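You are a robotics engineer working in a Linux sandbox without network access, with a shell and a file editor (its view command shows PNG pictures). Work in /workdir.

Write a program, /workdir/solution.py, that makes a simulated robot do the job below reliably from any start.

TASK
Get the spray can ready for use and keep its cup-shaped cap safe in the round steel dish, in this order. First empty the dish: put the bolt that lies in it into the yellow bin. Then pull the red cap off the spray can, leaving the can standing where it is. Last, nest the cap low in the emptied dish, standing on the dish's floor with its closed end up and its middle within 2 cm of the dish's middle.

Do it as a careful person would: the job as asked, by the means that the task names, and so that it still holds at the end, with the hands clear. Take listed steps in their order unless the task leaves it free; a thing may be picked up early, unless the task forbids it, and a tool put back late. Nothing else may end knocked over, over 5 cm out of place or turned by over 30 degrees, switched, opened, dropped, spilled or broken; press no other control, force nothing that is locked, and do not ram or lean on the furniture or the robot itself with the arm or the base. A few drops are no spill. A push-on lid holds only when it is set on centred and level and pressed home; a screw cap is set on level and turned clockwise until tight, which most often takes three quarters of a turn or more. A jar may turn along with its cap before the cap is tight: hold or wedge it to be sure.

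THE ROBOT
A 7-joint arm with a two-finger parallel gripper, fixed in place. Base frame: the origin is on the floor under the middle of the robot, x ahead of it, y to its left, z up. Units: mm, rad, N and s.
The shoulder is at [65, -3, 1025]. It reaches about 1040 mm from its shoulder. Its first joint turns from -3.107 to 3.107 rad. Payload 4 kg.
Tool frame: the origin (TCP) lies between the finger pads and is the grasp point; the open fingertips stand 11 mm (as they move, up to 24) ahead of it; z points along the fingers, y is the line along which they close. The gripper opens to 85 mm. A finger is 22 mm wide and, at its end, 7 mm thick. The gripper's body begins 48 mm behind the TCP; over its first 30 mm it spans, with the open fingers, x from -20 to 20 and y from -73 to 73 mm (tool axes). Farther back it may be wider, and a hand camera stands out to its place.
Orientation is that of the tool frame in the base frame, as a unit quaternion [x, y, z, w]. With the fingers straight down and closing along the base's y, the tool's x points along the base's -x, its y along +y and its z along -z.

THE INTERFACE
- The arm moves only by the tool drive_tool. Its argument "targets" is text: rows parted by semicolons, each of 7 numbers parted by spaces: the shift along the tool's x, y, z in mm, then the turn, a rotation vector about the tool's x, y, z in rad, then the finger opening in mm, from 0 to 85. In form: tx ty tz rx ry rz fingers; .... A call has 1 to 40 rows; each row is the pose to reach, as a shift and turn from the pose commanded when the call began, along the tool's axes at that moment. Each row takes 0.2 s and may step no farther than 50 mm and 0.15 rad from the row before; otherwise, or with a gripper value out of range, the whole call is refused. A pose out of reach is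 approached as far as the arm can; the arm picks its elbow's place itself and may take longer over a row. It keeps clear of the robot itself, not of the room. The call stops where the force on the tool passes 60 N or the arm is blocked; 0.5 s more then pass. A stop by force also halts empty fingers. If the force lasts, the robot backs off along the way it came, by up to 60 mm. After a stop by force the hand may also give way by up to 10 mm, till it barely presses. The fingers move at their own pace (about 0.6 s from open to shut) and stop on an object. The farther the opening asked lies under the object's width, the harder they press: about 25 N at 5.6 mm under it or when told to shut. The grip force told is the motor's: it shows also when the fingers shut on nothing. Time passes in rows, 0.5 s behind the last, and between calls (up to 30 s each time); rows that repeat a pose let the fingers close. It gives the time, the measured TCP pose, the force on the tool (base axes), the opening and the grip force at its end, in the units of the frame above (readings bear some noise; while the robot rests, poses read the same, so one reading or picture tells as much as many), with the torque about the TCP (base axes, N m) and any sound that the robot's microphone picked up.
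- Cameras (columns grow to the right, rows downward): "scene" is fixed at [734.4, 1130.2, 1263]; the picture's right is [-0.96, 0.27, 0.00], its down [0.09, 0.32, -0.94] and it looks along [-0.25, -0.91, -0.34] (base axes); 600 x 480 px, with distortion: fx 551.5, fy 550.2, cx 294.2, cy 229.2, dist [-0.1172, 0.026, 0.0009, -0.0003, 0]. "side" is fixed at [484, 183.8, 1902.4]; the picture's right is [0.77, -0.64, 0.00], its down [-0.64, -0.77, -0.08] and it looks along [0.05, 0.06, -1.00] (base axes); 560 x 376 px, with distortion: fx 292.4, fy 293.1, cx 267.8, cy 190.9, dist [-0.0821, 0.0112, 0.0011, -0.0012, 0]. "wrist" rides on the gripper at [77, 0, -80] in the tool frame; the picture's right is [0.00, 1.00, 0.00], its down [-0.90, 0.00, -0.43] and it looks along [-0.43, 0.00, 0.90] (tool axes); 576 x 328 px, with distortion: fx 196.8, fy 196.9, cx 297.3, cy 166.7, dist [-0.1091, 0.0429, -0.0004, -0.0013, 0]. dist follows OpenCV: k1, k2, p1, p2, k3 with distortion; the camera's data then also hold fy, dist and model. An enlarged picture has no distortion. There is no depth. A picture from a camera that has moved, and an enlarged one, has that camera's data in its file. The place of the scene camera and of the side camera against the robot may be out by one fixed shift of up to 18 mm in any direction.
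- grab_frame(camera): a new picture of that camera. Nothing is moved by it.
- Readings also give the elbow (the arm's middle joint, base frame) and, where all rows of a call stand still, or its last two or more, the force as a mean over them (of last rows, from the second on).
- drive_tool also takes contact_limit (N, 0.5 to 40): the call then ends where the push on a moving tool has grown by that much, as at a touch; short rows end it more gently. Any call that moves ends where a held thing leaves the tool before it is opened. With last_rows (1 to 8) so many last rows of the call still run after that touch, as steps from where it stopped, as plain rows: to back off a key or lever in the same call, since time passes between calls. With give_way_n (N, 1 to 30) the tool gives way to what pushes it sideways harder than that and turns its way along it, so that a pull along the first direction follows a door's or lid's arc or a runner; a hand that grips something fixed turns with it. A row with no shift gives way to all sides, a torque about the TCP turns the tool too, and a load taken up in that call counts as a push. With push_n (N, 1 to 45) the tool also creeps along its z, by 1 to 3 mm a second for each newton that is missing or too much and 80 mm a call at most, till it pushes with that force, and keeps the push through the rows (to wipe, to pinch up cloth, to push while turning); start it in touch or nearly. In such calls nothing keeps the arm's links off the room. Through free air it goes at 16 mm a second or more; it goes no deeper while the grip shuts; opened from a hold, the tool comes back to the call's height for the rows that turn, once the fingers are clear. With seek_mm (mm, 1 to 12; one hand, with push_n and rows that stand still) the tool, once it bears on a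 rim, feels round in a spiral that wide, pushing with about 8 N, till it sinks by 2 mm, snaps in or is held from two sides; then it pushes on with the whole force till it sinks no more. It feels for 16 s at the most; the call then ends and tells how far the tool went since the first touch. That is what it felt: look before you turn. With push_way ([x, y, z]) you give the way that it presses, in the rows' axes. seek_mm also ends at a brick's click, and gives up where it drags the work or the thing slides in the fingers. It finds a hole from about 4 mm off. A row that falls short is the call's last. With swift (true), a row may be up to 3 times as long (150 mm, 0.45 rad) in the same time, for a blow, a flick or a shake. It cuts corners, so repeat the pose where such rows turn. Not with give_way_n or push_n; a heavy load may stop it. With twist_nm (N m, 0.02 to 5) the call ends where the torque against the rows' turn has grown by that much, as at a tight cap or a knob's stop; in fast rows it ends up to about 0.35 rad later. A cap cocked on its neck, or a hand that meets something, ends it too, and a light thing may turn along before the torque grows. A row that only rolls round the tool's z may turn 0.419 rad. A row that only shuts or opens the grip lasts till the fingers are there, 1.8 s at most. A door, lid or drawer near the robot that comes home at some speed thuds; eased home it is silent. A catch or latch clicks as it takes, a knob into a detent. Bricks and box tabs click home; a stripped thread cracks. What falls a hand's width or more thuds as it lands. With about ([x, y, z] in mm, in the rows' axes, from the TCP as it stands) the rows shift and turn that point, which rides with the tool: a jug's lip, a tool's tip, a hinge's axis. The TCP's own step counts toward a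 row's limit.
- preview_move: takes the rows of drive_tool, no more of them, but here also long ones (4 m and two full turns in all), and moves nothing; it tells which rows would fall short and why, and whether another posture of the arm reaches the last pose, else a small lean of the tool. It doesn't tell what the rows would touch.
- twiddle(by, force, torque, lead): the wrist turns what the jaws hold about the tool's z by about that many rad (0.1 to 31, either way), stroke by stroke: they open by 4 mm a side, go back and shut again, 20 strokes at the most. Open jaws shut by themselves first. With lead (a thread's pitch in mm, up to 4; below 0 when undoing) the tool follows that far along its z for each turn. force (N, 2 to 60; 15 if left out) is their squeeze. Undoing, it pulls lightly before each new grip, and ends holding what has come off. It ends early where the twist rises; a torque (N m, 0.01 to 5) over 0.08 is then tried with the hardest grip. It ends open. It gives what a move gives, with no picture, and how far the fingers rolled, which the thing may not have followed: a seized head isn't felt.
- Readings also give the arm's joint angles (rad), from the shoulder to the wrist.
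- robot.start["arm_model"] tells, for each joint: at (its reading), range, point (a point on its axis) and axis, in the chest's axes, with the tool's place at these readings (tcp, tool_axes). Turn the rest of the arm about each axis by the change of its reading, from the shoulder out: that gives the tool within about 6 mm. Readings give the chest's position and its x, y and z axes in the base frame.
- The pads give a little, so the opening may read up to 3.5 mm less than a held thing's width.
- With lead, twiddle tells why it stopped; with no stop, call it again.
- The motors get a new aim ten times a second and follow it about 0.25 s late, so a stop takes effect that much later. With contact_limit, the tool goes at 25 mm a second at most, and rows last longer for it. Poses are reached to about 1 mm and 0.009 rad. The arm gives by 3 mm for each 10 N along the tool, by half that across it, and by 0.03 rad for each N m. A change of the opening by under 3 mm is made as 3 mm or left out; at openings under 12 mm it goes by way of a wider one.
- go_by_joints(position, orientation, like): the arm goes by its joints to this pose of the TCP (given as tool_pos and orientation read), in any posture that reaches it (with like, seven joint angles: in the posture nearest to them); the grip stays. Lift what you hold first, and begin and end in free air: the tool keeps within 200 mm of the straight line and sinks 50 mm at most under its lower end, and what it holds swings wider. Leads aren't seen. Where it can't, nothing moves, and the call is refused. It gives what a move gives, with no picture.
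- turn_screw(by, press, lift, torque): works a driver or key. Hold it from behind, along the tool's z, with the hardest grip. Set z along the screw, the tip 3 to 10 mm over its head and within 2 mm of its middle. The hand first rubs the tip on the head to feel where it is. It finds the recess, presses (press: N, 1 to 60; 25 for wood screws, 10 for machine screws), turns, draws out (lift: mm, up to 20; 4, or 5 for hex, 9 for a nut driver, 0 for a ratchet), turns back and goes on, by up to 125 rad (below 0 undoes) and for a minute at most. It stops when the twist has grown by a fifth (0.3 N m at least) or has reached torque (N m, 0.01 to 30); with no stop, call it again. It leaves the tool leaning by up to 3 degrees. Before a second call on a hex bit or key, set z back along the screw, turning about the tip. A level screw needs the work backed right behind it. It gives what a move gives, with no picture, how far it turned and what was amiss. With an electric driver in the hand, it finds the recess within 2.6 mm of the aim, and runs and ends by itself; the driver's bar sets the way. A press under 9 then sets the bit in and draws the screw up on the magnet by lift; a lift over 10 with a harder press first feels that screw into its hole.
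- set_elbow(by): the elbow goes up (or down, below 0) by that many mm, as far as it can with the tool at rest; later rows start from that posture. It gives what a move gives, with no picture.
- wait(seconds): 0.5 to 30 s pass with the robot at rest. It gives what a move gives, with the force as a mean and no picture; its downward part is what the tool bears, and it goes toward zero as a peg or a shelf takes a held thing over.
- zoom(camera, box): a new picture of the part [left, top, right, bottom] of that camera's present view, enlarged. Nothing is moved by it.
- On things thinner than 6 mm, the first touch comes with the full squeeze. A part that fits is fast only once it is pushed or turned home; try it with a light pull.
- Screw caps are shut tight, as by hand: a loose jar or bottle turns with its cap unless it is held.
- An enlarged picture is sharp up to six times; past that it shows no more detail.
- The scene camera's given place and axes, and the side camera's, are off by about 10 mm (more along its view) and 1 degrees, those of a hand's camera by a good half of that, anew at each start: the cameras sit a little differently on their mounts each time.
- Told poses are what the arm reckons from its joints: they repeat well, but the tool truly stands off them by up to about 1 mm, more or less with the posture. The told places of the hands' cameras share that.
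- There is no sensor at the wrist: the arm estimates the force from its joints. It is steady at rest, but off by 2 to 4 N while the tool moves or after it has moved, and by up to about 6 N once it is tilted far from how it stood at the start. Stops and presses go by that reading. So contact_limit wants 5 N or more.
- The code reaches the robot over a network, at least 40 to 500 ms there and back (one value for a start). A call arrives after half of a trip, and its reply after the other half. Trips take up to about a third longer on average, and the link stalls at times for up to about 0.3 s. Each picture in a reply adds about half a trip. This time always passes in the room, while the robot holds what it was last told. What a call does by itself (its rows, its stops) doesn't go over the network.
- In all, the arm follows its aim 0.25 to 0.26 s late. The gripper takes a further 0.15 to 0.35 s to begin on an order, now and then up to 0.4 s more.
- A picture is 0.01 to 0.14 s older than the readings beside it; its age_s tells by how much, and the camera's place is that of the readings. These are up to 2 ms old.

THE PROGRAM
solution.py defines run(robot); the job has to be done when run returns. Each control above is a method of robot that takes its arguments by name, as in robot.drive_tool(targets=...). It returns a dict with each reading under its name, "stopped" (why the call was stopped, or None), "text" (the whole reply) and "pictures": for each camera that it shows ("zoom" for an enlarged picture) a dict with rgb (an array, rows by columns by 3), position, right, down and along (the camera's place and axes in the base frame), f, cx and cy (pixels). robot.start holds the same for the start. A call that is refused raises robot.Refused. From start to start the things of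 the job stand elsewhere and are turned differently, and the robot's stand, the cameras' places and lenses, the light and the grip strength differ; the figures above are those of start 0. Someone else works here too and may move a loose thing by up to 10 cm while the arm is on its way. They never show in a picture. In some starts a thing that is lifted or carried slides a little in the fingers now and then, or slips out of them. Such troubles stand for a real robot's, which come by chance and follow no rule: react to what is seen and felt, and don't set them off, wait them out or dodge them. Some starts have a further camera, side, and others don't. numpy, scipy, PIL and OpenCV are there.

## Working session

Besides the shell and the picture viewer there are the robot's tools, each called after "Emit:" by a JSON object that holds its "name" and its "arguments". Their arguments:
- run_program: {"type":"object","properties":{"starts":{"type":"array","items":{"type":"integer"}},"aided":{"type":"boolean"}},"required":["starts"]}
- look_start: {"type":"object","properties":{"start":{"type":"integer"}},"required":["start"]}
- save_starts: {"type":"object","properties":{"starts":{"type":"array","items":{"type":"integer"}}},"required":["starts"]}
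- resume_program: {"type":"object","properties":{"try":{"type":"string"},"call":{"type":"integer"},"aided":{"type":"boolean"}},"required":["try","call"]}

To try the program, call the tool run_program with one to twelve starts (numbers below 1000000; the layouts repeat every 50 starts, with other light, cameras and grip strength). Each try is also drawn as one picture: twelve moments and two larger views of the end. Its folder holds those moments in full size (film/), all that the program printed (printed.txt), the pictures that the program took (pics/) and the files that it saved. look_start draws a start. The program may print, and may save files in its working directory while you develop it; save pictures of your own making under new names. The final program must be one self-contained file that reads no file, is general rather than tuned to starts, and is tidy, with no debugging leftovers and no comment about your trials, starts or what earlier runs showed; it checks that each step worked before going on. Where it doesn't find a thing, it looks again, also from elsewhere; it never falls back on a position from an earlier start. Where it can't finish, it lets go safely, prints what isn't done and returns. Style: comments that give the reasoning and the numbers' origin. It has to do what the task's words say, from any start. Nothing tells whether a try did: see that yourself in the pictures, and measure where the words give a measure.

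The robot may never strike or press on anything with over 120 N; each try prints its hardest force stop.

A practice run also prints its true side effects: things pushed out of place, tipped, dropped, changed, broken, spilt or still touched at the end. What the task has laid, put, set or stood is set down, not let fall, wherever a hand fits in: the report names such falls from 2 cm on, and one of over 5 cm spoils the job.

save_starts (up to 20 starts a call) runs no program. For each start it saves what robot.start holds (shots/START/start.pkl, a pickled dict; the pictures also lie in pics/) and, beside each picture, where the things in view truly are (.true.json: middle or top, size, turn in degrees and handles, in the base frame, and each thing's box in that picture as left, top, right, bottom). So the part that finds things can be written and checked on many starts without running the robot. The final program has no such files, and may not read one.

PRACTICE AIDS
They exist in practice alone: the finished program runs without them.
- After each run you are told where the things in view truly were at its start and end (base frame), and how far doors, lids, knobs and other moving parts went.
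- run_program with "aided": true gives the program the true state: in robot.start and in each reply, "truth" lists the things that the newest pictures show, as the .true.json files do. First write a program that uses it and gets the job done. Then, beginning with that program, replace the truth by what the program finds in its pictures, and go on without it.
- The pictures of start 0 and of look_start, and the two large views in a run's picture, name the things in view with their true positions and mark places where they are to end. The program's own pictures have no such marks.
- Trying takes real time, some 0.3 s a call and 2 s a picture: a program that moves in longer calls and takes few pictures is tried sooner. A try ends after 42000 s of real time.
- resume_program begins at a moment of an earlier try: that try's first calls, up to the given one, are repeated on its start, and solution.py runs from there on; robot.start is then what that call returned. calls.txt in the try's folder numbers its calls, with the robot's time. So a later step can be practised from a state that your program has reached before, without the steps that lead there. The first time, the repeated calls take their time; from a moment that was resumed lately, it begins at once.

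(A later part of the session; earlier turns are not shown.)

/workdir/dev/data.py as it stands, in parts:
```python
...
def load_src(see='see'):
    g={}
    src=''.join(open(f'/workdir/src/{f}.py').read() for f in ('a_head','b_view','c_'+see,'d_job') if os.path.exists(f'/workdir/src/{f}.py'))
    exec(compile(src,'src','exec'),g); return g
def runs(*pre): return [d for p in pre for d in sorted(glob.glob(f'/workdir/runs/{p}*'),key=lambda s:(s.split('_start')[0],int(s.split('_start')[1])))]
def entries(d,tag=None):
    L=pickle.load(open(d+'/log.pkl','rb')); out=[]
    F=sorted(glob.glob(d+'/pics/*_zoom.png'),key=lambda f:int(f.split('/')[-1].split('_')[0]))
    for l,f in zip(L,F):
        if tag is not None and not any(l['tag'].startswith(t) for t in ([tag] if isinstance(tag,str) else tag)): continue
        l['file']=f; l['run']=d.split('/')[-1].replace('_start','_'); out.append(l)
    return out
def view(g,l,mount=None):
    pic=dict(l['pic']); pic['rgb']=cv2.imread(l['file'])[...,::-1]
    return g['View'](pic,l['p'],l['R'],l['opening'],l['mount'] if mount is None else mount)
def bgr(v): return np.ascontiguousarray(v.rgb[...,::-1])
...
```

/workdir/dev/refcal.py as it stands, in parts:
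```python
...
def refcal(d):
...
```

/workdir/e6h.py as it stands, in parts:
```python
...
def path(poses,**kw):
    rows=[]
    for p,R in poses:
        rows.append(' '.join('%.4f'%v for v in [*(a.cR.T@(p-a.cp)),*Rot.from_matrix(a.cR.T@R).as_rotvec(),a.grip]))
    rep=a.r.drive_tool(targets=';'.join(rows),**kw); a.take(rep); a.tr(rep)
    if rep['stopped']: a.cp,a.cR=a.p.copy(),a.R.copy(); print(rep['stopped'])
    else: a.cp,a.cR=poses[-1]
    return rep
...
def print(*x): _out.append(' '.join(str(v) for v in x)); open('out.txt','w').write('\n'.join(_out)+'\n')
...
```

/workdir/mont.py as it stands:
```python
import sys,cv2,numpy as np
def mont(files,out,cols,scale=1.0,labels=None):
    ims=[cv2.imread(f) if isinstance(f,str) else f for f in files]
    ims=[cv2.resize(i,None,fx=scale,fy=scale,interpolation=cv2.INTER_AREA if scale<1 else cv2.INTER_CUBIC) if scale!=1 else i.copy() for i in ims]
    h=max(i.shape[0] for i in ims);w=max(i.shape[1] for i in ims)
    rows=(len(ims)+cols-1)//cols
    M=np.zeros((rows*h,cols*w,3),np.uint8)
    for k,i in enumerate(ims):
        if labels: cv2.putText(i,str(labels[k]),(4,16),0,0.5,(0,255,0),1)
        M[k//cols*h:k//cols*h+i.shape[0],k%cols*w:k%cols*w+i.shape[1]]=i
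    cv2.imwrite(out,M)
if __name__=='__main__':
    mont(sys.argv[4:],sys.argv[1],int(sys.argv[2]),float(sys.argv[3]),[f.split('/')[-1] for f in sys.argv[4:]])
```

```bash
cd /workdir && cat src/d_job.py
```

```text
# ---------------------------------------------------------------- the job

class Job:
    """The three steps, and what is known of where the things stand."""

    def __init__(self, robot):
        self.robot, self.arm = robot, Arm(robot)
        self.lens = robot.start["pictures"]["wrist"]
        self.camera = self.arm.R.T @ (np.array(self.lens["position"]) - self.arm.p)
        self.camera_axes = self.arm.R.T @ np.column_stack([self.lens[k] for k in ("right", "down", "along")])
        self.mount = np.zeros(6)
        self.dish = self.bin = self.can = None

    # -- looking

    def look(self, point=None, radius=0.0):
        """A picture of all that the hand camera sees, or of the ball round a point."""
        arm, lens = self.arm, self.lens
        size = np.array(lens["rgb"].shape[1::-1], float)
        middle, half = size / 2, size / 2
        if point is not None:
            d = (arm.R.T @ (point - arm.p) - self.camera - self.mount[:3]) @ self.camera_axes
            u = d[:2] / max(d[2], 30.0)
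            u = u * (1 + lens["dist"][0] * min(u @ u, 1.0))
            half = np.full(2, np.clip(lens["f"] * radius / max(d[2], 30.0), 28, size[1] / 2))
            middle = np.clip(lens["f"] * u + [lens["cx"], lens["cy"]], half, size - half)
        reply = self.robot.zoom(camera="wrist", box=[int(v) for v in (*(middle - half), *(middle + half))])
        arm.listen(reply)
        return View(reply["pictures"]["zoom"], arm.p, arm.R, arm.opening, self.mount)

    def stand_over(self, point, distance, azimuth=None):
        """Swing the empty hand to where it sees the point from above, clear of the fingers."""
        R = hand(bearing(point) if azimuth is None else azimuth, 0.3)
        sight = np.array([-np.sin(0.2), 0.0, np.cos(0.2)])      # in the picture's upper half
        self.rise()
        self.arm.swing(self.in_reach(point - R @ (sight * distance + self.camera), R), R)

    def survey(self):
        """Find dish, bin and can along the ledge, looking from one place after the other."""
        for y in (250, -50, 500, 100, 350):
            self.stand_over(np.array([540.0, y, LEDGE]), 480, 0.0)
            view = self.look()
            self.note_obstacles(view)
            dish = find_dish(view)
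            self.dish = self.dish if dish is None else dish
            if all(thing is not None for thing in (self.dish, self.bin, self.can)):
                return
        raise Failed("dish, bin and can were not all found")

    def note_obstacles(self, view):
        """Someone may have moved the bin or the can: keep their places fresh."""
        self.bin = find_bin(view, self.bin) or self.bin
        can = find_cap(view, CAN_TOP, self.can, 150)
        self.can = self.can if can is None else can

    def check_mount(self):
        """Measure how the camera sits on the hand, from the finger pads that it sees."""
        views = []
        for opening in (45, 85):
            self.arm.fingers(opening)
            views += [self.look(self.arm.p + self.arm.R @ [5, side * opening / 2, -8], 24) for side in (-1, 1)]
        self.mount = calibrate(views)

    # -- planning

    @staticmethod
    def in_reach(p, R):
        """The place p, drawn toward the shoulder as far as the arm's length asks."""
        wrist = p - HAND_LENGTH * R[:, 2] - SHOULDER
        out = np.hypot(wrist[0], wrist[1])
        excess = out - np.sqrt(max(705.0 ** 2 - wrist[2] ** 2, 0.0))
        return p - at(wrist, 0) / out * max(excess, 0.0)

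    def rise(self):
        p, R = self.arm.aim
        if p[2] < HIGH - 1:
            self.arm.go(self.in_reach(at(p, HIGH), R))

    def over_bin(self, points):
        """Horizontal distance of points from the bin's outline, below zero inside it."""
        d = np.asarray(points)[..., :2] - self.bin.place[:2]
        along, across = heading(self.bin.azimuth)[:2], heading(self.bin.azimuth + np.pi / 2)[:2]
        a, b = np.abs(d @ along) - BIN_HALF_LENGTH, np.abs(d @ across) - BIN_HALF_WIDTH
        return np.hypot(np.maximum(a, 0), np.maximum(b, 0)) + np.minimum(np.maximum(a, b), 0)

    def clearance(self, p, R, opening, load=0.0):
        """Room between the hand (with a load of that radius) and the bin and the can."""
        centres, radii = hand_balls(p, R, opening)
        centres, radii = np.vstack([centres, p]), np.append(radii, load)
        from_can = np.linalg.norm(centres[:, :2] - self.can[:2], axis=1) - CAP_RADIUS
        return min(np.min(np.hypot(np.maximum(aside, 0), np.maximum(centres[:, 2] - top, 0)) - radii)
                   for aside, top in ((self.over_bin(centres), BIN_RIM), (from_can, CAN_TOP)))

    def carry(self, p, R, lowest, load):
        """Take the load over the place p, no higher than bin and can ask: a slip then falls least."""
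        start = self.arm.aim
        for z in np.arange(lowest, HIGH, 10.0):
            way = [between((at(start[0], z), start[1]), (at(p, z), R), s) for s in np.linspace(0, 1, 15)]
            if min(self.clearance(*pose, self.arm.opening, load) for pose in way) > 15:
                break
        self.arm.go(at(start[0], z), step=30)
        self.arm.go(at(p, z), R, step=30)

    def touch_down(self, lowest):
        """Sink gently till something is felt, and return the TCP's height there."""
        self.arm.move(at(self.arm.aim[0], lowest), step=5, contact_limit=6)
        return self.arm.p[2]

    # -- step 1: the bolt

    def empty_dish(self):
        around = None
        for _ in range(8):
            bolt = self.search_bolt(around)
            if self.over_bin(bolt.place) < 0:
                return
            around = bolt.place
            try:
                if self.pick_bolt(bolt):
                    self.lay_bolt_in_bin(bolt.place[2])
                    around = self.arm.p
            except Dropped:
                around = self.arm.p
                self.arm.go(self.in_reach(at(around, max(around[2], 960)), self.arm.R))
        raise Failed("the bolt could not be brought into the bin")

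    def search_bolt(self, around):
        around = self.dish if around is None else around
        self.stand_over(at(around, LEDGE), 370)
        view = self.look()
        self.note_obstacles(view)
        self.dish = find_dish(self.look(self.dish, 130), self.dish, 120)
        bolt = find_bolt(self.look(at(around, LEDGE), 100), around, 400, 0)
        if bolt is None:
            raise Failed("the bolt was not found")
        return Lying(at(bolt.place, self.floor_at(bolt.place)), bolt.azimuth)

    def floor_at(self, place):
        if apart(place, self.dish) < DISH_RADIUS:
            return DISH_FLOOR
        return BIN_FLOOR if self.over_bin(place) < 0 else LEDGE

    def pick_bolt(self, bolt):
        """Come down on the shank in stages, looking at each. False if it has to be sought anew."""
        arm, floor, opening = self.arm, bolt.place[2], 34.0

        def merit(option):
            R = hand(bolt.azimuth + option[0], option[1])
            low = at(bolt.place, floor + TIP)
            return (min(self.clearance(low, R, opening), 25) / 25 - 2 * abs(option[1])
                    + 3 * min(ease(low, R), ease(at(low, 950), R), 0.2)
                    - 0.05 * abs(wrap(bolt.azimuth + option[0] - bearing(low))))

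        flip, tilt = max(((f, t) for f in (0, np.pi) for t in (0, 0.15, -0.15)), key=merit)
        azimuth = bolt.azimuth + flip
        self.rise()
        arm.grip = opening
        arm.swing(self.in_reach(at(bolt.place, HIGH), hand(azimuth, tilt)), hand(azimuth, tilt))
        for height in (190, 110, 65):
            arm.go(at(bolt.place, floor + height), hand(azimuth, tilt))
            if height > 100:
                self.note_obstacles(self.look())
            seen = find_bolt(self.look(bolt.place, 75), bolt.place, 20, floor)
            if seen is None or abs(np.sin(seen.azimuth - azimuth)) > 0.3:
                return False
            bolt, azimuth = seen, azimuth + wrap(2 * (seen.azimuth - azimuth)) / 2
        arm.go(at(bolt.place, floor + 50), hand(azimuth, tilt))
        z = self.touch_down(floor + TIP - 6)
        arm.move(at(arm.p, z + 2.5))
        if z < floor + TIP + 4:
            arm.fingers(0)
            if 7 < arm.opening < 22:        # the shank is 10 wide, the head 17 to 20
                arm.held_width = BOLT_SHANK
                return True
            arm.fingers(opening)
        arm.go(at(arm.p, floor + 110))
        return False

    def bin_pose(self, z):
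        """Tool pose in the bin: the fingers close across it, and the camera has its length to itself."""
        def pose(flip, lean):
            azimuth = self.bin.azimuth + flip
            p = at(self.bin.place, z) - 20 * heading(azimuth)
            return p, turn(heading(bearing(p) - np.pi / 2) * lean) @ hand(azimuth)

        def merit(option):
            p, R = pose(*option)
            return (10 * min(ease(at(p, BIN_FLOOR + TIP), R), ease(at(p, BIN_RIM + 45), R), 0.05)
                    - 3 * option[1] - 0.1 * np.linalg.norm(rotvec(self.arm.R.T @ R)))

        return pose(*max(((f, a) for f in (0, np.pi) for a in (0, 0.04, 0.08, 0.12)), key=merit))

    def lay_bolt_in_bin(self, floor):
        arm, above = self.arm, BIN_RIM + 45
        arm.go(at(arm.aim[0], floor + 75), step=20)
        for _ in range(6):
            self.carry(*self.bin_pose(above), above, 30)
            arm.go(*self.bin_pose(above))
            before = self.bin
            self.note_obstacles(self.look())
            if apart(before.place, self.bin.place) > 6 or abs(np.sin(before.azimuth - self.bin.azimuth)) > 0.06:
                continue
            arm.go(*self.bin_pose(BIN_RIM + 15))
            self.note_obstacles(self.look())
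            if apart(before.place, self.bin.place) < 12:
                arm.go(*self.bin_pose(BIN_RIM - 5))
                z = self.touch_down(BIN_FLOOR + 10)
                if z < BIN_FLOOR + TIP + 14:
                    arm.move(at(arm.p, z + 1))
                    arm.held_width = None
                    arm.fingers(22)
                    arm.go(at(arm.p, above))
                    self.look(at(arm.p, BIN_FLOOR), 90)
                    return
            arm.go(at(arm.p, above))
        raise Failed("the hand did not get down into the bin")

    # -- step 2: the cap

    def cap_hand(self):
        """Tool axes for the cap: 40 degrees of tilt, or more where the can stands far out."""
        def merit(option):
            R = hand(bearing(self.can) + option[0], option[1])
            margin = min(ease(at(self.can, z) - back * R[:, 2], R) for z, back in ((SEAM + 15, 0), (SEAM + 75, 0), (SEAM + 35, 70)))
            return 10 * min(margin, 0.08) - 0.2 * abs(option[0] + 0.01) - abs(option[1] - 0.7)

        swing, tilt = max(((s, t) for s in np.arange(-1.5, 1.51, 0.1) for t in np.arange(0.7, 1.1, 0.04)), key=merit)
        return hand(bearing(self.can) + swing, tilt)

    def approach_cap(self):
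        """Bring the open fingers just short of the cap, looking at each stage. Returns the tool axes."""
        arm = self.arm
        for _ in range(5):
            R = self.cap_hand()
            self.rise()
            arm.grip = 85.0
            arm.swing(self.in_reach(at(self.can, SEAM + 45) - 115 * R[:, 2], R), R)
            for back in (115, 80, 55):
                arm.go(at(self.can, SEAM + 30) - back * R[:, 2])
                seen = find_cap(self.look(at(self.can, CAN_TOP - 10), 60), CAN_TOP, self.can, 15)
                if seen is None:
                    break
                self.can = seen
            else:
                return R
            self.search_can()
        raise Failed("the cap was not found on the can")

    def search_can(self):
        self.stand_over(at(self.can, LEDGE), 420)
        self.note_obstacles(self.look())

    def cap_is_loose(self):
        heard = " ".join(self.arm.sounds)
        return heard.rfind("pop") > heard.rfind("snap")

    def pry(self, R, way, grip):
        arm = self.arm
        side = R[:, 1]
        ahead = np.cross(UP, side)
        frame = np.column_stack([ahead, side, UP])
        sin, cos = R[2, 0], -R[2, 2]
        back, below = 4.0, 4.5
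        corner = max((back * sin - 17.7) / cos, (-11 - back * cos) / sin)
        origin = at(self.can, SEAM - below - corner) - back * ahead

        def pose(u):
            return origin + frame @ u[:3], turn(side * u[3] + ahead * u[4]) @ R

        def measured():
            r = rotvec(arm.R @ R.T)
            return np.array([*((arm.p - origin) @ frame), r @ side, r @ ahead])

        def shift(change, rows, hold=0):
            nonlocal u
            if arm.follow([pose(u + change * min(1, k / rows)) for k in range(1, rows + hold + 1)]):
                arm.follow([pose(u + change)] * 3)
            u = u + change

        def press_and_roll(roll, rows=3, hold=0):
            e, missing = measured() - rest, press - (arm.force[2] - unloaded)
            shift(np.array([-0.6 * e[0], -0.7 * e[1] - way * roll * 20, -missing / 1.7, -0.6 * e[3], way * roll]), rows, hold)

        if arm.move(origin, R, step=15, hold=1):
            return
        self.look(at(self.can, CAN_TOP - 10), 50)
        arm.move(grip=grip, hold=4)
        u, rest, unloaded = np.zeros(5), measured(), arm.force[2]
        press = 0.45 * arm.reply["grasp_force"]
        for _ in range(3):
            if press - (arm.force[2] - unloaded) < 1.5:
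                break
            press_and_roll(0, 1, 2)
        for _ in range(6):
            press_and_roll(0.03)
            if self.cap_is_loose():
                for _ in range(3):
                    press_and_roll(0.025)
                break
        e = measured()
        if self.cap_is_loose():
            shift(np.array([0, 0, e[2], 0, e[4]]) - u, 3, 1)
            arm.move(grip=arm.opening + 5, hold=3)
            arm.move(origin, R, hold=1)
        else:
            shift(np.array([0, 0, e[2] - 2, 0, 0]) - u, 4, 1)
        arm.move(grip=85, hold=2)

    def lift_cap(self, R):
        """Take the loose cap by its wall and lift it clear. False if the can would come along."""
        arm = self.arm
        seen = find_cap(self.look(at(self.can, CAN_TOP - 10), 50), CAN_TOP, self.can, 25)
        self.can = self.can if seen is None else seen
        grasp = at(self.can, SEAM + 28) - 3 * np.cross(UP, R[:, 1])
        arm.move(grasp, R, hold=1)
        arm.fingers(0)
        unloaded = arm.force[2]
        arm.move(grasp + 12 * UP, hold=3)
        if 55 < arm.opening < 72 and self.cap_is_loose() and arm.force[2] - unloaded > -3:
            arm.held_width = 2 * CAP_RADIUS
            arm.go(grasp + 46 * UP, step=12)
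            return True
        arm.move(grasp, step=5)
        arm.fingers(85)
        return False

    def uncap(self):
        for attempt in range(6):
            R = self.approach_cap()
            if not self.cap_is_loose():
                self.pry(R, (-1) ** attempt, 62 if attempt < 2 else 0)
            if self.cap_is_loose() and self.lift_cap(R):
                return
            self.arm.go(at(self.can, SEAM + 30) - 80 * R[:, 2], R)
        raise Failed("the cap did not come off")

    # -- step 3: the cap into the dish

    def dish_hand(self, z):
        """Tool axes that keep the held cap level and suit the way to the dish."""
        start = self.arm.aim

        def merit(angle):
            R = turn(UP * angle) @ start[1]
            low = at(self.dish, z)
            way = [between(start, (at(low, 950), R), s) for s in (0.25, 0.5, 0.75, 1)]
            margin = min(ease(low, R), ease(low + 50 * UP, R), *(ease(*pose) + 0.15 for pose in way))
            return 10 * min(margin, 0.08) + min(self.clearance(low, R, 85), 30) / 30 - 0.1 * abs(angle)

        return turn(UP * max(np.arange(-2.4, 2.41, 0.1), key=merit)) @ start[1]

    def nest_cap(self):
        arm = self.arm
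        seated = DISH_FLOOR + 28
        R = self.dish_hand(seated)
        for _ in range(5):
            self.carry(self.dish, R, arm.aim[0][2], 45)
            self.look()
            self.look(at(self.can, SEAM), 70)
            arm.go(at(self.dish, seated + 45))
            view = self.look()
            dish = find_dish(view, self.dish, 130)
            moved, self.dish = apart(dish, self.dish), dish
            if moved < 8:
                break
        self.look(arm.p + 18 * UP, 55)
        arm.go(at(self.dish, seated + 15))
        z = self.touch_down(seated - 12)
        arm.move(at(arm.p, z + 1))
        arm.held_width = None
        arm.fingers(82)
        arm.go(arm.aim[0] + 60 * UP)
        self.look(self.dish, 100)
        self.stand_over(self.dish, 330)
        self.look(self.dish, 100)
        self.stand_over(at(self.can, LEDGE), 400)
        self.look(at(self.can, SEAM), 90)


def run(robot):
    job = Job(robot)
    try:
        job.survey()
        job.check_mount()
        job.empty_dish()
        job.uncap()
        job.nest_cap()
    except Dropped:
        print("cap dropped")
        job.arm.fingers(85)
        job.stand_over(at(job.arm.p, LEDGE), 400)
        job.look()
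    except Failed as reason:
        print("Not done:", reason)
```

```bash
cd /workdir && cat src/c_truth.py src/z_debug.py dev/data.py dev/lg.sh dev/ev.sh
```

```text
TRUTH={}
def _t(n,k='centre'): return np.array(TRUTH[n][k],float)
def calibrate(views): return np.zeros(6)
def find_dish(view,near=None,span=0): return at(_t('parts dish','top'),DISH_RIM)
def find_bin(view,near=None): return Lying(at(_t('parts bin'),LEDGE),np.radians(TRUTH['parts bin']['yaw']+90))
def find_cap(view,top,near=None,span=0):
    c=_t('lid')
    return at(c,top) if abs(c[2]+23-top)<9 and TRUTH['lid']['tilt']<35 and (near is None or apart(c,near)<span) else None
def find_bolt(view,near,span,floor):
    c=_t('bolt')
    return Lying(at(c,floor),np.radians(TRUTH['bolt']['yaw'])) if apart(c,near)<span and c[2]<830 else None
def find_can(view,near,span): return at(_t('penetrating oil can'),SEAM)


# ---- development only
import pickle as _pk, sys as _sys, traceback as _tb
np.set_printoptions(precision=1,suppress=True,linewidth=220)
TRUTH=globals().get('TRUTH',{}); _L=[]; _O=[]
def log(*x): _O.append(' '.join(str(v) for v in x))
def _where():
    f=_sys._getframe(2); s=[]
    while f and f.f_code.co_name not in('run','_run0'):
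        n=f.f_code.co_name
        if n not in('follow','move','go','<listcomp>','g','_look'): s.append(n)
        f=f.f_back
    return s
class _Spy:
    def __init__(s,r): s.r=r; s.start=r.start; s.Refused=r.Refused; s.n=0; s.tr(r.start)
    def tr(s,rep):
        for t in rep.get('truth',[]) or []:
            o=TRUTH.get(t['name']); k='centre' if 'centre' in t else 'top'
            if o and np.linalg.norm(np.array(o[k][:2])-t[k][:2])>20 and t['name'] in('parts bin','parts dish','penetrating oil can'): log('   MOVED',t['name'],o[k],t[k],o.get('yaw'),t.get('yaw'))
            TRUTH[t['name']]=t
    def __getattr__(s,name):
        def g(**kw):
            w=_where()
            try: rep=getattr(s.r,name)(**kw)
            except s.r.Refused as e: log('REFUSED',name,w,e); raise
            s.n+=1; s.tr(rep)
            if name=='zoom':
                _L.append(dict(n=s.n,tag='/'.join(w[1:3]),pic={k:v for k,v in rep['pictures']['zoom'].items() if k!='rgb'},p=_J[0].arm.p,R=_J[0].arm.R,opening=_J[0].arm.opening,mount=_J[0].mount.copy(),truth=dict(TRUTH),box=kw['box'],cam=kw['camera']))
            else:
                tt=lambda n:'%s/%s'%([int(v) for v in TRUTH[n]['centre']],TRUTH[n]['tilt']) if n in TRUTH else ''
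                log(s.n,'%.0fs'%rep['time_s'],'/'.join(w[:2]),np.array(rep['tool_pos']),'F',np.array(rep.get('mean force',rep['contact_force'])),'o',rep['opening'],rep['grasp_force'],'j',np.array(rep['joint angles']),
                    *(('b',tt('bolt')) if 'empty_dish' in w else ('l',tt('lid'),'c',tt('penetrating oil can'))),*[l for l in rep['text'].split('\n') if l.startswith('heard')],('STOP '+rep['stopped'][:60]) if rep['stopped'] else '')
            return rep
        return g
_J=[]; _i0=Job.__init__
def _i1(s,r): _J.append(s); _i0(s,r)
Job.__init__=_i1
_run0=run
def run(robot):
    try: _run0(_Spy(robot))
    except Exception: log(_tb.format_exc()); print('CRASH',_tb.format_exc()[-400:])
    finally:
        open('out.txt','w').write('\n'.join(_O)+'\n'); _pk.dump(_L,open('log.pkl','wb'))
import sys,pickle,cv2,numpy as np,glob,os
sys.path.insert(0,'/workdir')
from mont import mont
np.set_printoptions(precision=2,suppress=True,linewidth=200)
def load_src(see='see'):
    g={}
    src=''.join(open(f'/workdir/src/{f}.py').read() for f in ('a_head','b_view','c_'+see,'d_job') if os.path.exists(f'/workdir/src/{f}.py'))
    exec(compile(src,'src','exec'),g); return g
def runs(*pre): return [d for p in pre for d in sorted(glob.glob(f'/workdir/runs/{p}*'),key=lambda s:(s.split('_start')[0],int(s.split('_start')[1])))]
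def entries(d,tag=None):
    L=pickle.load(open(d+'/log.pkl','rb')); out=[]
    F=sorted(glob.glob(d+'/pics/*_zoom.png'),key=lambda f:int(f.split('/')[-1].split('_')[0]))
    for l,f in zip(L,F):
        if tag is not None and not any(l['tag'].startswith(t) for t in ([tag] if isinstance(tag,str) else tag)): continue
        l['file']=f; l['run']=d.split('/')[-1].replace('_start','_'); out.append(l)
    return out
def view(g,l,mount=None):
    pic=dict(l['pic']); pic['rgb']=cv2.imread(l['file'])[...,::-1]
    return g['View'](pic,l['p'],l['R'],l['opening'],l['mount'] if mount is None else mount)
def bgr(v): return np.ascontiguousarray(v.rgb[...,::-1])
def draw(im,px,col=(0,255,0),r=1):
    for u in np.reshape(px,(-1,2)):
        if np.all(np.abs(u)<5000): cv2.circle(im,(int(round(u[0])),int(round(u[1]))),r,col,-1) if r else im.__setitem__((int(np.clip(round(u[1]),0,im.shape[0]-1)),int(np.clip(round(u[0]),0,im.shape[1]-1))),col)
    return im
#!/bin/bash
# lg.sh run from to
grep -v MOVED runs/$1/out.txt | awk -v a=$2 -v b=$3 '$1>=a && $1<=b' | sed -E 's/ j \[[^]]*\]//; s/ +/ /g; s/STOP stopped in row/S/; s/\[ /[/g' | cut -c1-${4:-165} | head -60
#!/bin/bash
for d in runs/$1_start*; do grep -h -E "MOVED (parts|pene)|REFUSED|thud|snap|left the|Trace|Error|NOTE" $d/out.txt | grep -v press_and_roll | sed -E 's/ j \[[^]]*\]//; s/ F \[[^]]*\]//; s/ +/ /g; s/STOP stopped in row/S/' | cut -c1-${2:-140} | head -8 | sed "s|^|${d#runs/*_start}: |"; done | head -60
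```

```bash
cd /workdir && cat dev/refcal.py dev/t_cap.py dev/t_dish.py dev/t_bolt.py dev/fitw.py mont.py; ls runs | sed 's/_start.*//' | uniq -c | tail -8; python -c "
import pickle,numpy as np
np.set_printoptions(precision=3,suppress=True)
for k,v in pickle.load(open('dev/refcal.pkl','rb')).items(): print(k,v)"; nproc
```

```text
import sys; sys.path.insert(0,'/workdir/dev')
from data import *
from scipy.optimize import least_squares
g=load_src('truth'); turn=g['turn']
sift=cv2.SIFT_create(nfeatures=1500,contrastThreshold=0.012)
def refcal(d):
    E=[l for l in entries(d) if l['tag']!='check_mount']; V=[view(g,l,np.zeros(6)) for l in E]; K=[]
    for v,l in zip(V,E):
        k,de=sift.detectAndCompute(cv2.cvtColor(v.rgb,cv2.COLOR_RGB2GRAY),None)
        px=np.array([x.pt for x in k]).reshape(-1,2)-.25; P=v.points(px,780); T=l['truth']; D=np.array(T['parts dish']['top'])
        ok=(np.abs(P[:,0]-D[0])<125)&(np.linalg.norm(P[:,:2]-D[:2],axis=1)>95)&(np.linalg.norm(P-v.eye,axis=1)<600)
        K.append((px[ok],de[ok] if len(px) else None,P[ok]))
    M=[]
    for i in range(len(V)):
        for j in range(i):
            if len(K[i][0])<5 or len(K[j][0])<5 or np.linalg.norm(V[i].eye-V[j].eye)<20: continue
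            m=cv2.BFMatcher().knnMatch(K[i][1],K[j][1],k=2); m=[(a.queryIdx,a.trainIdx) for a,b in m if a.distance<.75*b.distance]
            if len(m)<6: continue
            m=np.array(m); dd=K[i][2][m[:,0]]-K[j][2][m[:,1]]; ok=np.linalg.norm(dd,axis=1)<45
            if ok.sum()<6: continue
            H,inl=cv2.estimateAffinePartial2D(K[i][2][m[ok,0],:2],K[j][2][m[ok,1],:2],ransacReprojThreshold=2.5)
            if inl is None or inl.sum()<6: continue
            m=m[ok][inl[:,0]>0][:25]; M.append((i,j,K[i][0][m[:,0]],K[j][0][m[:,1]]))
    def res(x):
        W=[]
        for v in V:
            w=object.__new__(g['View']); w.__dict__=dict(v.__dict__); w.eye=v.eye+v.R@x[:3]; w.axes=turn(v.R@x[3:6])@v.axes; W.append(w)
        return np.concatenate([(W[i].points(a,780)-W[j].points(b,780))[:,:2].ravel() for i,j,a,b in M])
    s=least_squares(res,np.zeros(6),loss='soft_l1',f_scale=.7,x_scale=[1,1,1,.003,.003,.003])
    return s.x,len(M),np.median(np.abs(s.fun))
if __name__=='__main__':
    f='/workdir/dev/refcal.pkl'; R=pickle.load(open(f,'rb')) if os.path.exists(f) else {}
    for d in runs(*sys.argv[1:]):
        x,n,r=refcal(d); R[int(d.split('start')[1])]=x; print(d[-11:],x[:3],np.degrees(x[3:]),n,'%.2f'%r)
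    pickle.dump(R,open(f,'wb'))
import sys; sys.path.insert(0,'/workdir/dev')
from data import *
g=load_src(); REF=pickle.load(open('/workdir/dev/refcal.pkl','rb'))
for d in runs(*sys.argv[1:]):
    m=REF[int(d.split('start')[1])]; o=[]
    for l in entries(d,('survey','approach_cap','pry','lift_cap')):
        v=view(g,l,m); g['DBG'].clear(); T=np.array(l['truth']['lid']['centre'])
        c=g['find_cap'](v,956.)
        ah=np.cross([0,0,1],l['R'][:,1])
        o.append('%s %s'%(l['tag'][:1],'None '+str([(round(x[1],1),round(x[2],2)) for x in g['DBG']]) if c is None else '%.1f,%.1f (%.1f %.2f)'%((c-T)@ah,(c-T)@l['R'][:,1],*g['DBG'][-1][1:3])))
    print(d[-2:],' | '.join(o[:6]))
import sys,time; sys.path.insert(0,'/workdir/dev')
from data import *
g=load_src(); REF=pickle.load(open('/workdir/dev/refcal.pkl','rb'))
for d in runs(*sys.argv[1:]):
    m=REF[int(d.split('start')[1])]; o=[]
    for l in entries(d,'survey')+entries(d,'search_bolt')[1:2]+entries(d,'pick_bolt')[1:4:2]+entries(d,'nest_cap')[:6]:
        v=view(g,l,m); g['DBG'].clear(); T=np.array(l['truth']['parts dish']['top'])
        g['find_dish'](v,T+[9,7,0],40); p,s=g['DBG'][-1]
        f=max(g['find_rings'](v,T+q,110,((71,822),(74,822),(63,794)),1.5)[1] for q in ([0,130,0],[0,-130,0],[130,0,0],[-130,0,0]))
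        o.append('%s %.0f %.2f/%.2f'%(l['tag'][:2],g['apart'](p,T),s,f))
    print(d[-2:],'|'.join(o))
    o=[]
    for l in entries(d,'survey')+entries(d,'search_bolt')[3:4]:
        v=view(g,l,m); g['DBG'].clear(); b=g['find_bin'](v); T=l['truth']['parts bin']; ya=np.radians(T['yaw']+90)
        e=lambda x:'%.0f,%.0f,%.0f°'%((x[:2]-T['centre'][:2])@[np.cos(ya),np.sin(ya)],(x[:2]-T['centre'][:2])@[-np.sin(ya),np.cos(ya)],np.degrees(g['wrap'](2*(x[2]-ya))/2))
        o.append(l['tag'][:2]+(' NONE ' if b is None else ' ')+(e(g['DBG'][-1][0])+'(%.1f %.2f)'%g['DBG'][-1][1:3] if g['DBG'] else ''))
    g['DBG'].clear()
    for l in entries(d,'lay_bolt')[:2]:
        T=l['truth']['parts bin']; g['bin_is_at'](view(g,l,m),g['Lying'](np.array(T['centre']),np.radians(T['yaw']+90)))
    print('     bin',*o,np.array(g['DBG']))
import sys,time; sys.path.insert(0,'/workdir/dev')
from data import *
g=load_src(); REF=pickle.load(open('/workdir/dev/refcal.pkl','rb'))
W=dict(Smin=1,Omin=.5,Hmin=.5,Hx=.5,Tx=.3,Lmin=-.5,Lmax=-.3,E1=-.5,E2=-.3)
if os.path.exists('/workdir/dev/W.pkl'): W=pickle.load(open('/workdir/dev/W.pkl','rb'))
def test(a):
    d,l=a; cv2.setNumThreads(1)
    v=view(g,l,REF[int(d.split('start')[1])]); T=l['truth']['bolt']; c=np.array(T['centre']); ya=np.radians(T['yaw'])
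    z=c[2]-8 if c[2]<812 else 783
    mid=v.points(np.array([288,150.]),z); span=min(130,.8*288*(v.eye[2]-z)/v.f); pos=[];neg=[];flip=[]
    for az,grid,F in g['bolt_features'](v,mid,span,z,l['truth']['parts dish']['top'],np.arange(48)*np.pi/24):
        s=sum(W[k]*F[k] for k in W); dd=np.abs(grid-complex(*c[:2])); ins=np.abs(grid-complex(*mid[:2]))<span; da=abs(g['wrap'](az-ya))
        for out,m in ((pos,(dd<5)&ins&(da<.13)),(neg,(dd>28)&ins),(flip,(dd<=28)&ins&((dd>9)|(da>.3)))):
            if m.any():
                i=np.argmax(np.where(m,s,-9)); out.append((s.flat[i],{k:float(F[k].flat[i]) for k in F},grid.flat[i],az))
    k=lambda x:-x[0]
    return l['run'],l['tag'][:2],l['n'],sorted(pos,key=k)[:1] if c[2]<812 else [],sorted(neg,key=k)[:5],sorted(flip,key=k)[:3]
if __name__=='__main__':
    from multiprocessing import Pool
    J=[(d,l) for d in runs(*sys.argv[1:]) for l in entries(d,('search_bolt','pick_bolt','lay_bolt')) if l['box'][2]-l['box'][0]<570 and l['p'][2]>880]
    R=Pool(2).map(test,J); pickle.dump(R,open('/workdir/dev/boltres.pkl','wb'))
    for t in ('se','pi','la'):
        P=[r for r in R if r[1]==t and r[3]]
        print(t,len(P),'pos',np.percentile([r[3][0][0] for r in P],[0,10,50]),'neg',np.percentile([r[4][0][0] for r in R if r[1]==t],[50,90,100]),'flips',sum(r[5][0][0]>r[3][0][0] for r in P))
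import pickle,numpy as np,os,sys
from scipy.optimize import minimize
R=pickle.load(open('/workdir/dev/boltres.pkl','rb'))
f='/workdir/dev/boltall.pkl'; A=pickle.load(open(f,'rb')) if os.path.exists(f) else []
A+=R; pickle.dump(A,open(f,'wb'))
K=sys.argv[1].split(',') if len(sys.argv)>1 else list(R[0][4][0][1])
X=lambda L:np.array([[e[1][k] for k in K] for e in L]).reshape(-1,len(K))
P=X([e for r in A for e in r[3]]); N=X([e for r in A for e in r[4]]); D=np.vstack([X(r[3])-X(r[5]) for r in A if r[3]])
def loss(w):
    return np.mean(np.logaddexp(0,-(P@w[:-1]+w[-1])))+np.mean(np.logaddexp(0,N@w[:-1]+w[-1]))+.5*np.mean(np.logaddexp(0,-D@w[:-1]))+2e-4*w[:-1]@w[:-1]
w=minimize(loss,np.zeros(len(K)+1)).x; s=10
W={k:round(float(v)/s,2) for k,v in zip(K,w)}; print(W,'thr',-w[-1]/s); pickle.dump(W,open('/workdir/dev/W.pkl','wb'))
print('posmean',dict(zip(K,np.round(P.mean(0),2).tolist())))
import sys,cv2,numpy as np
def mont(files,out,cols,scale=1.0,labels=None):
    ims=[cv2.imread(f) if isinstance(f,str) else f for f in files]
    ims=[cv2.resize(i,None,fx=scale,fy=scale,interpolation=cv2.INTER_AREA if scale<1 else cv2.INTER_CUBIC) if scale!=1 else i.copy() for i in ims]
    h=max(i.shape[0] for i in ims);w=max(i.shape[1] for i in ims)
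    rows=(len(ims)+cols-1)//cols
    M=np.zeros((rows*h,cols*w,3),np.uint8)
    for k,i in enumerate(ims):
        if labels: cv2.putText(i,str(labels[k]),(4,16),0,0.5,(0,255,0),1)
        M[k//cols*h:k//cols*h+i.shape[0],k%cols*w:k%cols*w+i.shape[1]]=i
    cv2.imwrite(out,M)
if __name__=='__main__':
    mont(sys.argv[4:],sys.argv[1],int(sys.argv[2]),float(sys.argv[3]),[f.split('/')[-1] for f in sys.argv[4:]])
      1 031
      4 032
      3 033
      4 034
      8 035
      1 036
      2 037
     12 038
0 [-1.239 -0.398 -5.089 -0.003  0.01  -0.002]
1 [-1.909 -4.628  6.096  0.007 -0.009  0.007]
2 [ 2.09   2.473  5.677 -0.006  0.005 -0.007]
3 [-0.31   0.638  0.287 -0.006  0.003 -0.006]
4 [ 4.267  3.144 -4.694  0.002  0.001 -0.002]
5 [-1.669 -6.314  3.221  0.013 -0.009 -0.001]
6 [  3.654   0.551 -20.972   0.009  -0.002  -0.005]
7 [-3.637  6.175  5.302 -0.004  0.01   0.012]
8 [-0.153 -0.904  1.21  -0.001 -0.01   0.001]
9 [ 5.709  1.623 -6.776  0.002  0.001  0.015]
10 [ 1.341 -0.075 -3.749 -0.003 -0.017 -0.004]
11 [ 1.67   0.017  3.073  0.004 -0.015  0.005]
12 [-5.037  1.531 -5.049  0.01   0.015 -0.002]
13 [ 1.308 -3.222 -7.024 -0.007  0.001 -0.004]
2
```

```bash
cd /workdir && python -c "
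from dev.data import *
d=runs('038')[0]
for l in entries(d): print(l['n'],l['tag'],l['box'],l['opening'],l['p'], l['pic']['f'])
print(l['truth'].keys()); print(l['truth']['lid']); print(l['pic'].keys())
"; ls shots | head -50 | tr '\n' ' '; ls shots/3 shots/3/pics
```

```text
3 survey [0, 0, 576, 328] 85.1 [ 442.3  249.4 1159.1] 184.4
5 check_mount [203, 185, 302, 284] 45.1 [ 442.8  249.3 1159.4] 608.8
6 check_mount [294, 185, 393, 284] 45.1 [ 442.8  249.3 1159.4] 606.6
8 check_mount [164, 184, 263, 283] 85.1 [ 442.8  249.3 1159.3] 602.5
9 check_mount [333, 184, 432, 283] 85.1 [ 442.8  249.3 1159.3] 598.3
12 search_bolt/empty_dish [0, 0, 576, 328] 85.1 [ 504.4  169.  1049.6] 184.4
13 search_bolt/empty_dish [216, 35, 377, 196] 85.1 [ 504.4  169.  1049.6] 379.5
14 search_bolt/empty_dish [242, 63, 351, 173] 85.1 [ 504.4  169.  1049.6] 565.3
18 pick_bolt/empty_dish [0, 0, 576, 328] 33.6 [584.6 200.1 984.9] 184.4
19 pick_bolt/empty_dish [244, 79, 351, 186] 33.6 [584.6 200.1 984.9] 586.2
21 pick_bolt/empty_dish [0, 0, 576, 328] 33.6 [584.8 200.3 905.1] 184.4
22 pick_bolt/empty_dish [226, 82, 370, 226] 33.6 [584.8 200.3 905.1] 432.9
24 pick_bolt/empty_dish [208, 84, 388, 264] 33.6 [584.3 199.9 859.8] 341.8
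28 search_bolt/empty_dish [0, 0, 576, 328] 33.6 [ 504.6  169.5 1050.2] 184.4
29 search_bolt/empty_dish [217, 35, 378, 196] 33.6 [ 504.6  169.5 1050.2] 379.5
30 search_bolt/empty_dish [243, 63, 352, 172] 33.6 [ 504.6  169.5 1050.2] 569.8
34 pick_bolt/empty_dish [0, 0, 576, 328] 33.6 [554.8 197.8 983.8] 184.4
35 pick_bolt/empty_dish [244, 78, 351, 185] 33.6 [554.8 197.8 983.8] 585.2
37 pick_bolt/empty_dish [0, 0, 576, 328] 33.6 [555.3 197.6 904.3] 184.4
38 pick_bolt/empty_dish [225, 81, 370, 226] 33.6 [555.3 197.6 904.3] 430.2
40 pick_bolt/empty_dish [207, 83, 389, 265] 33.6 [555.1 197.5 858.3] 337.8
49 lay_bolt_in_bin/empty_dish [0, 0, 576, 328] 9.6 [620.7 -44.4 949.9] 184.4
51 lay_bolt_in_bin/empty_dish [0, 0, 576, 328] 9.6 [620.9 -44.2 919.4] 184.4
57 lay_bolt_in_bin/empty_dish [228, 68, 367, 207] 22.1 [620.7 -44.3 949.5] 447.4
61 search_bolt/empty_dish [0, 0, 576, 328] 22.1 [ 534.5  -38.6 1050. ] 184.4
62 search_bolt/empty_dish [82, 71, 239, 228] 22.1 [ 534.5  -38.6 1050. ] 384.1
63 search_bolt/empty_dish [242, 62, 352, 172] 22.1 [ 534.5  -38.6 1050. ] 564.3
67 approach_cap/uncap [239, 93, 356, 210] 85.1 [ 555.8  576.  1027.9] 538.2
69 approach_cap/uncap [229, 99, 366, 235] 85.1 [ 570.8  593.  1003.1] 459.8
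71 approach_cap/uncap [218, 100, 377, 259] 85.1 [580.9 604.6 982.2] 389.7
73 pry/uncap [184, 95, 417, 328] 85.1 [601.1 629.1 924.5] 258.1
87 lift_cap/uncap [184, 96, 415, 328] 85.1 [601.5 629.2 925. ] 259.2
99  [0, 0, 576, 328] 85.1 [ 526.   401.7 1079.1] 184.4
dict_keys(['bolt', 'parts bin', 'penetrating oil can', 'lid', 'parts dish', 'steel parts dish', 'reflector bag', 'green parts bag', 'nipple tray', 'tiny yellow leaf', 'spoke nipple'])
{'name': 'lid', 'centre': [796.0, 588.0, 803.0], 'size': [66.0, 66.0, 46.0], 'yaw': -173.0, 'tilt': 0, 'foot_top_z': [780.0, 825.0]}
dict_keys(['position', 'right', 'down', 'along', 'f', 'cx', 'cy', 'age_s'])
0 1 10 11 12 13 14 15 16 17 18 19 2 20 21 22 23 24 25 26 27 28 29 3 30 31 32 33 34 35 36 37 38 39 4 5 6 7 8 9 shots/3:
pics
start.pkl

shots/3/pics:
000_scene.json
000_scene.png
000_scene.true.json
000_side.json
000_side.png
000_side.true.json
000_wrist.json
000_wrist.png
000_wrist.true.json
```

```bash
cd /workdir && cat > dev/t_pad0.py <<'E'
import sys; sys.path.insert(0,'/workdir/dev')
from data import *
g=load_src(); REF=pickle.load(open('/workdir/dev/refcal.pkl','rb'))
ims=[];lab=[]
for d in runs('037','038')[:8]:
    for l in entries(d,'check_mount')[2:4]:
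        v=view(g,l,REF[int(d.split('start')[1])]); im=bgr(v)
        im=(255*(im/255.)**0.5).astype(np.uint8)
        ims.append(im[:,125:451]); lab.append(l['run'])
mont(ims,'v/a.png',4,1,lab)
E
python dev/t_pad0.py
```

```text
(no output)
```

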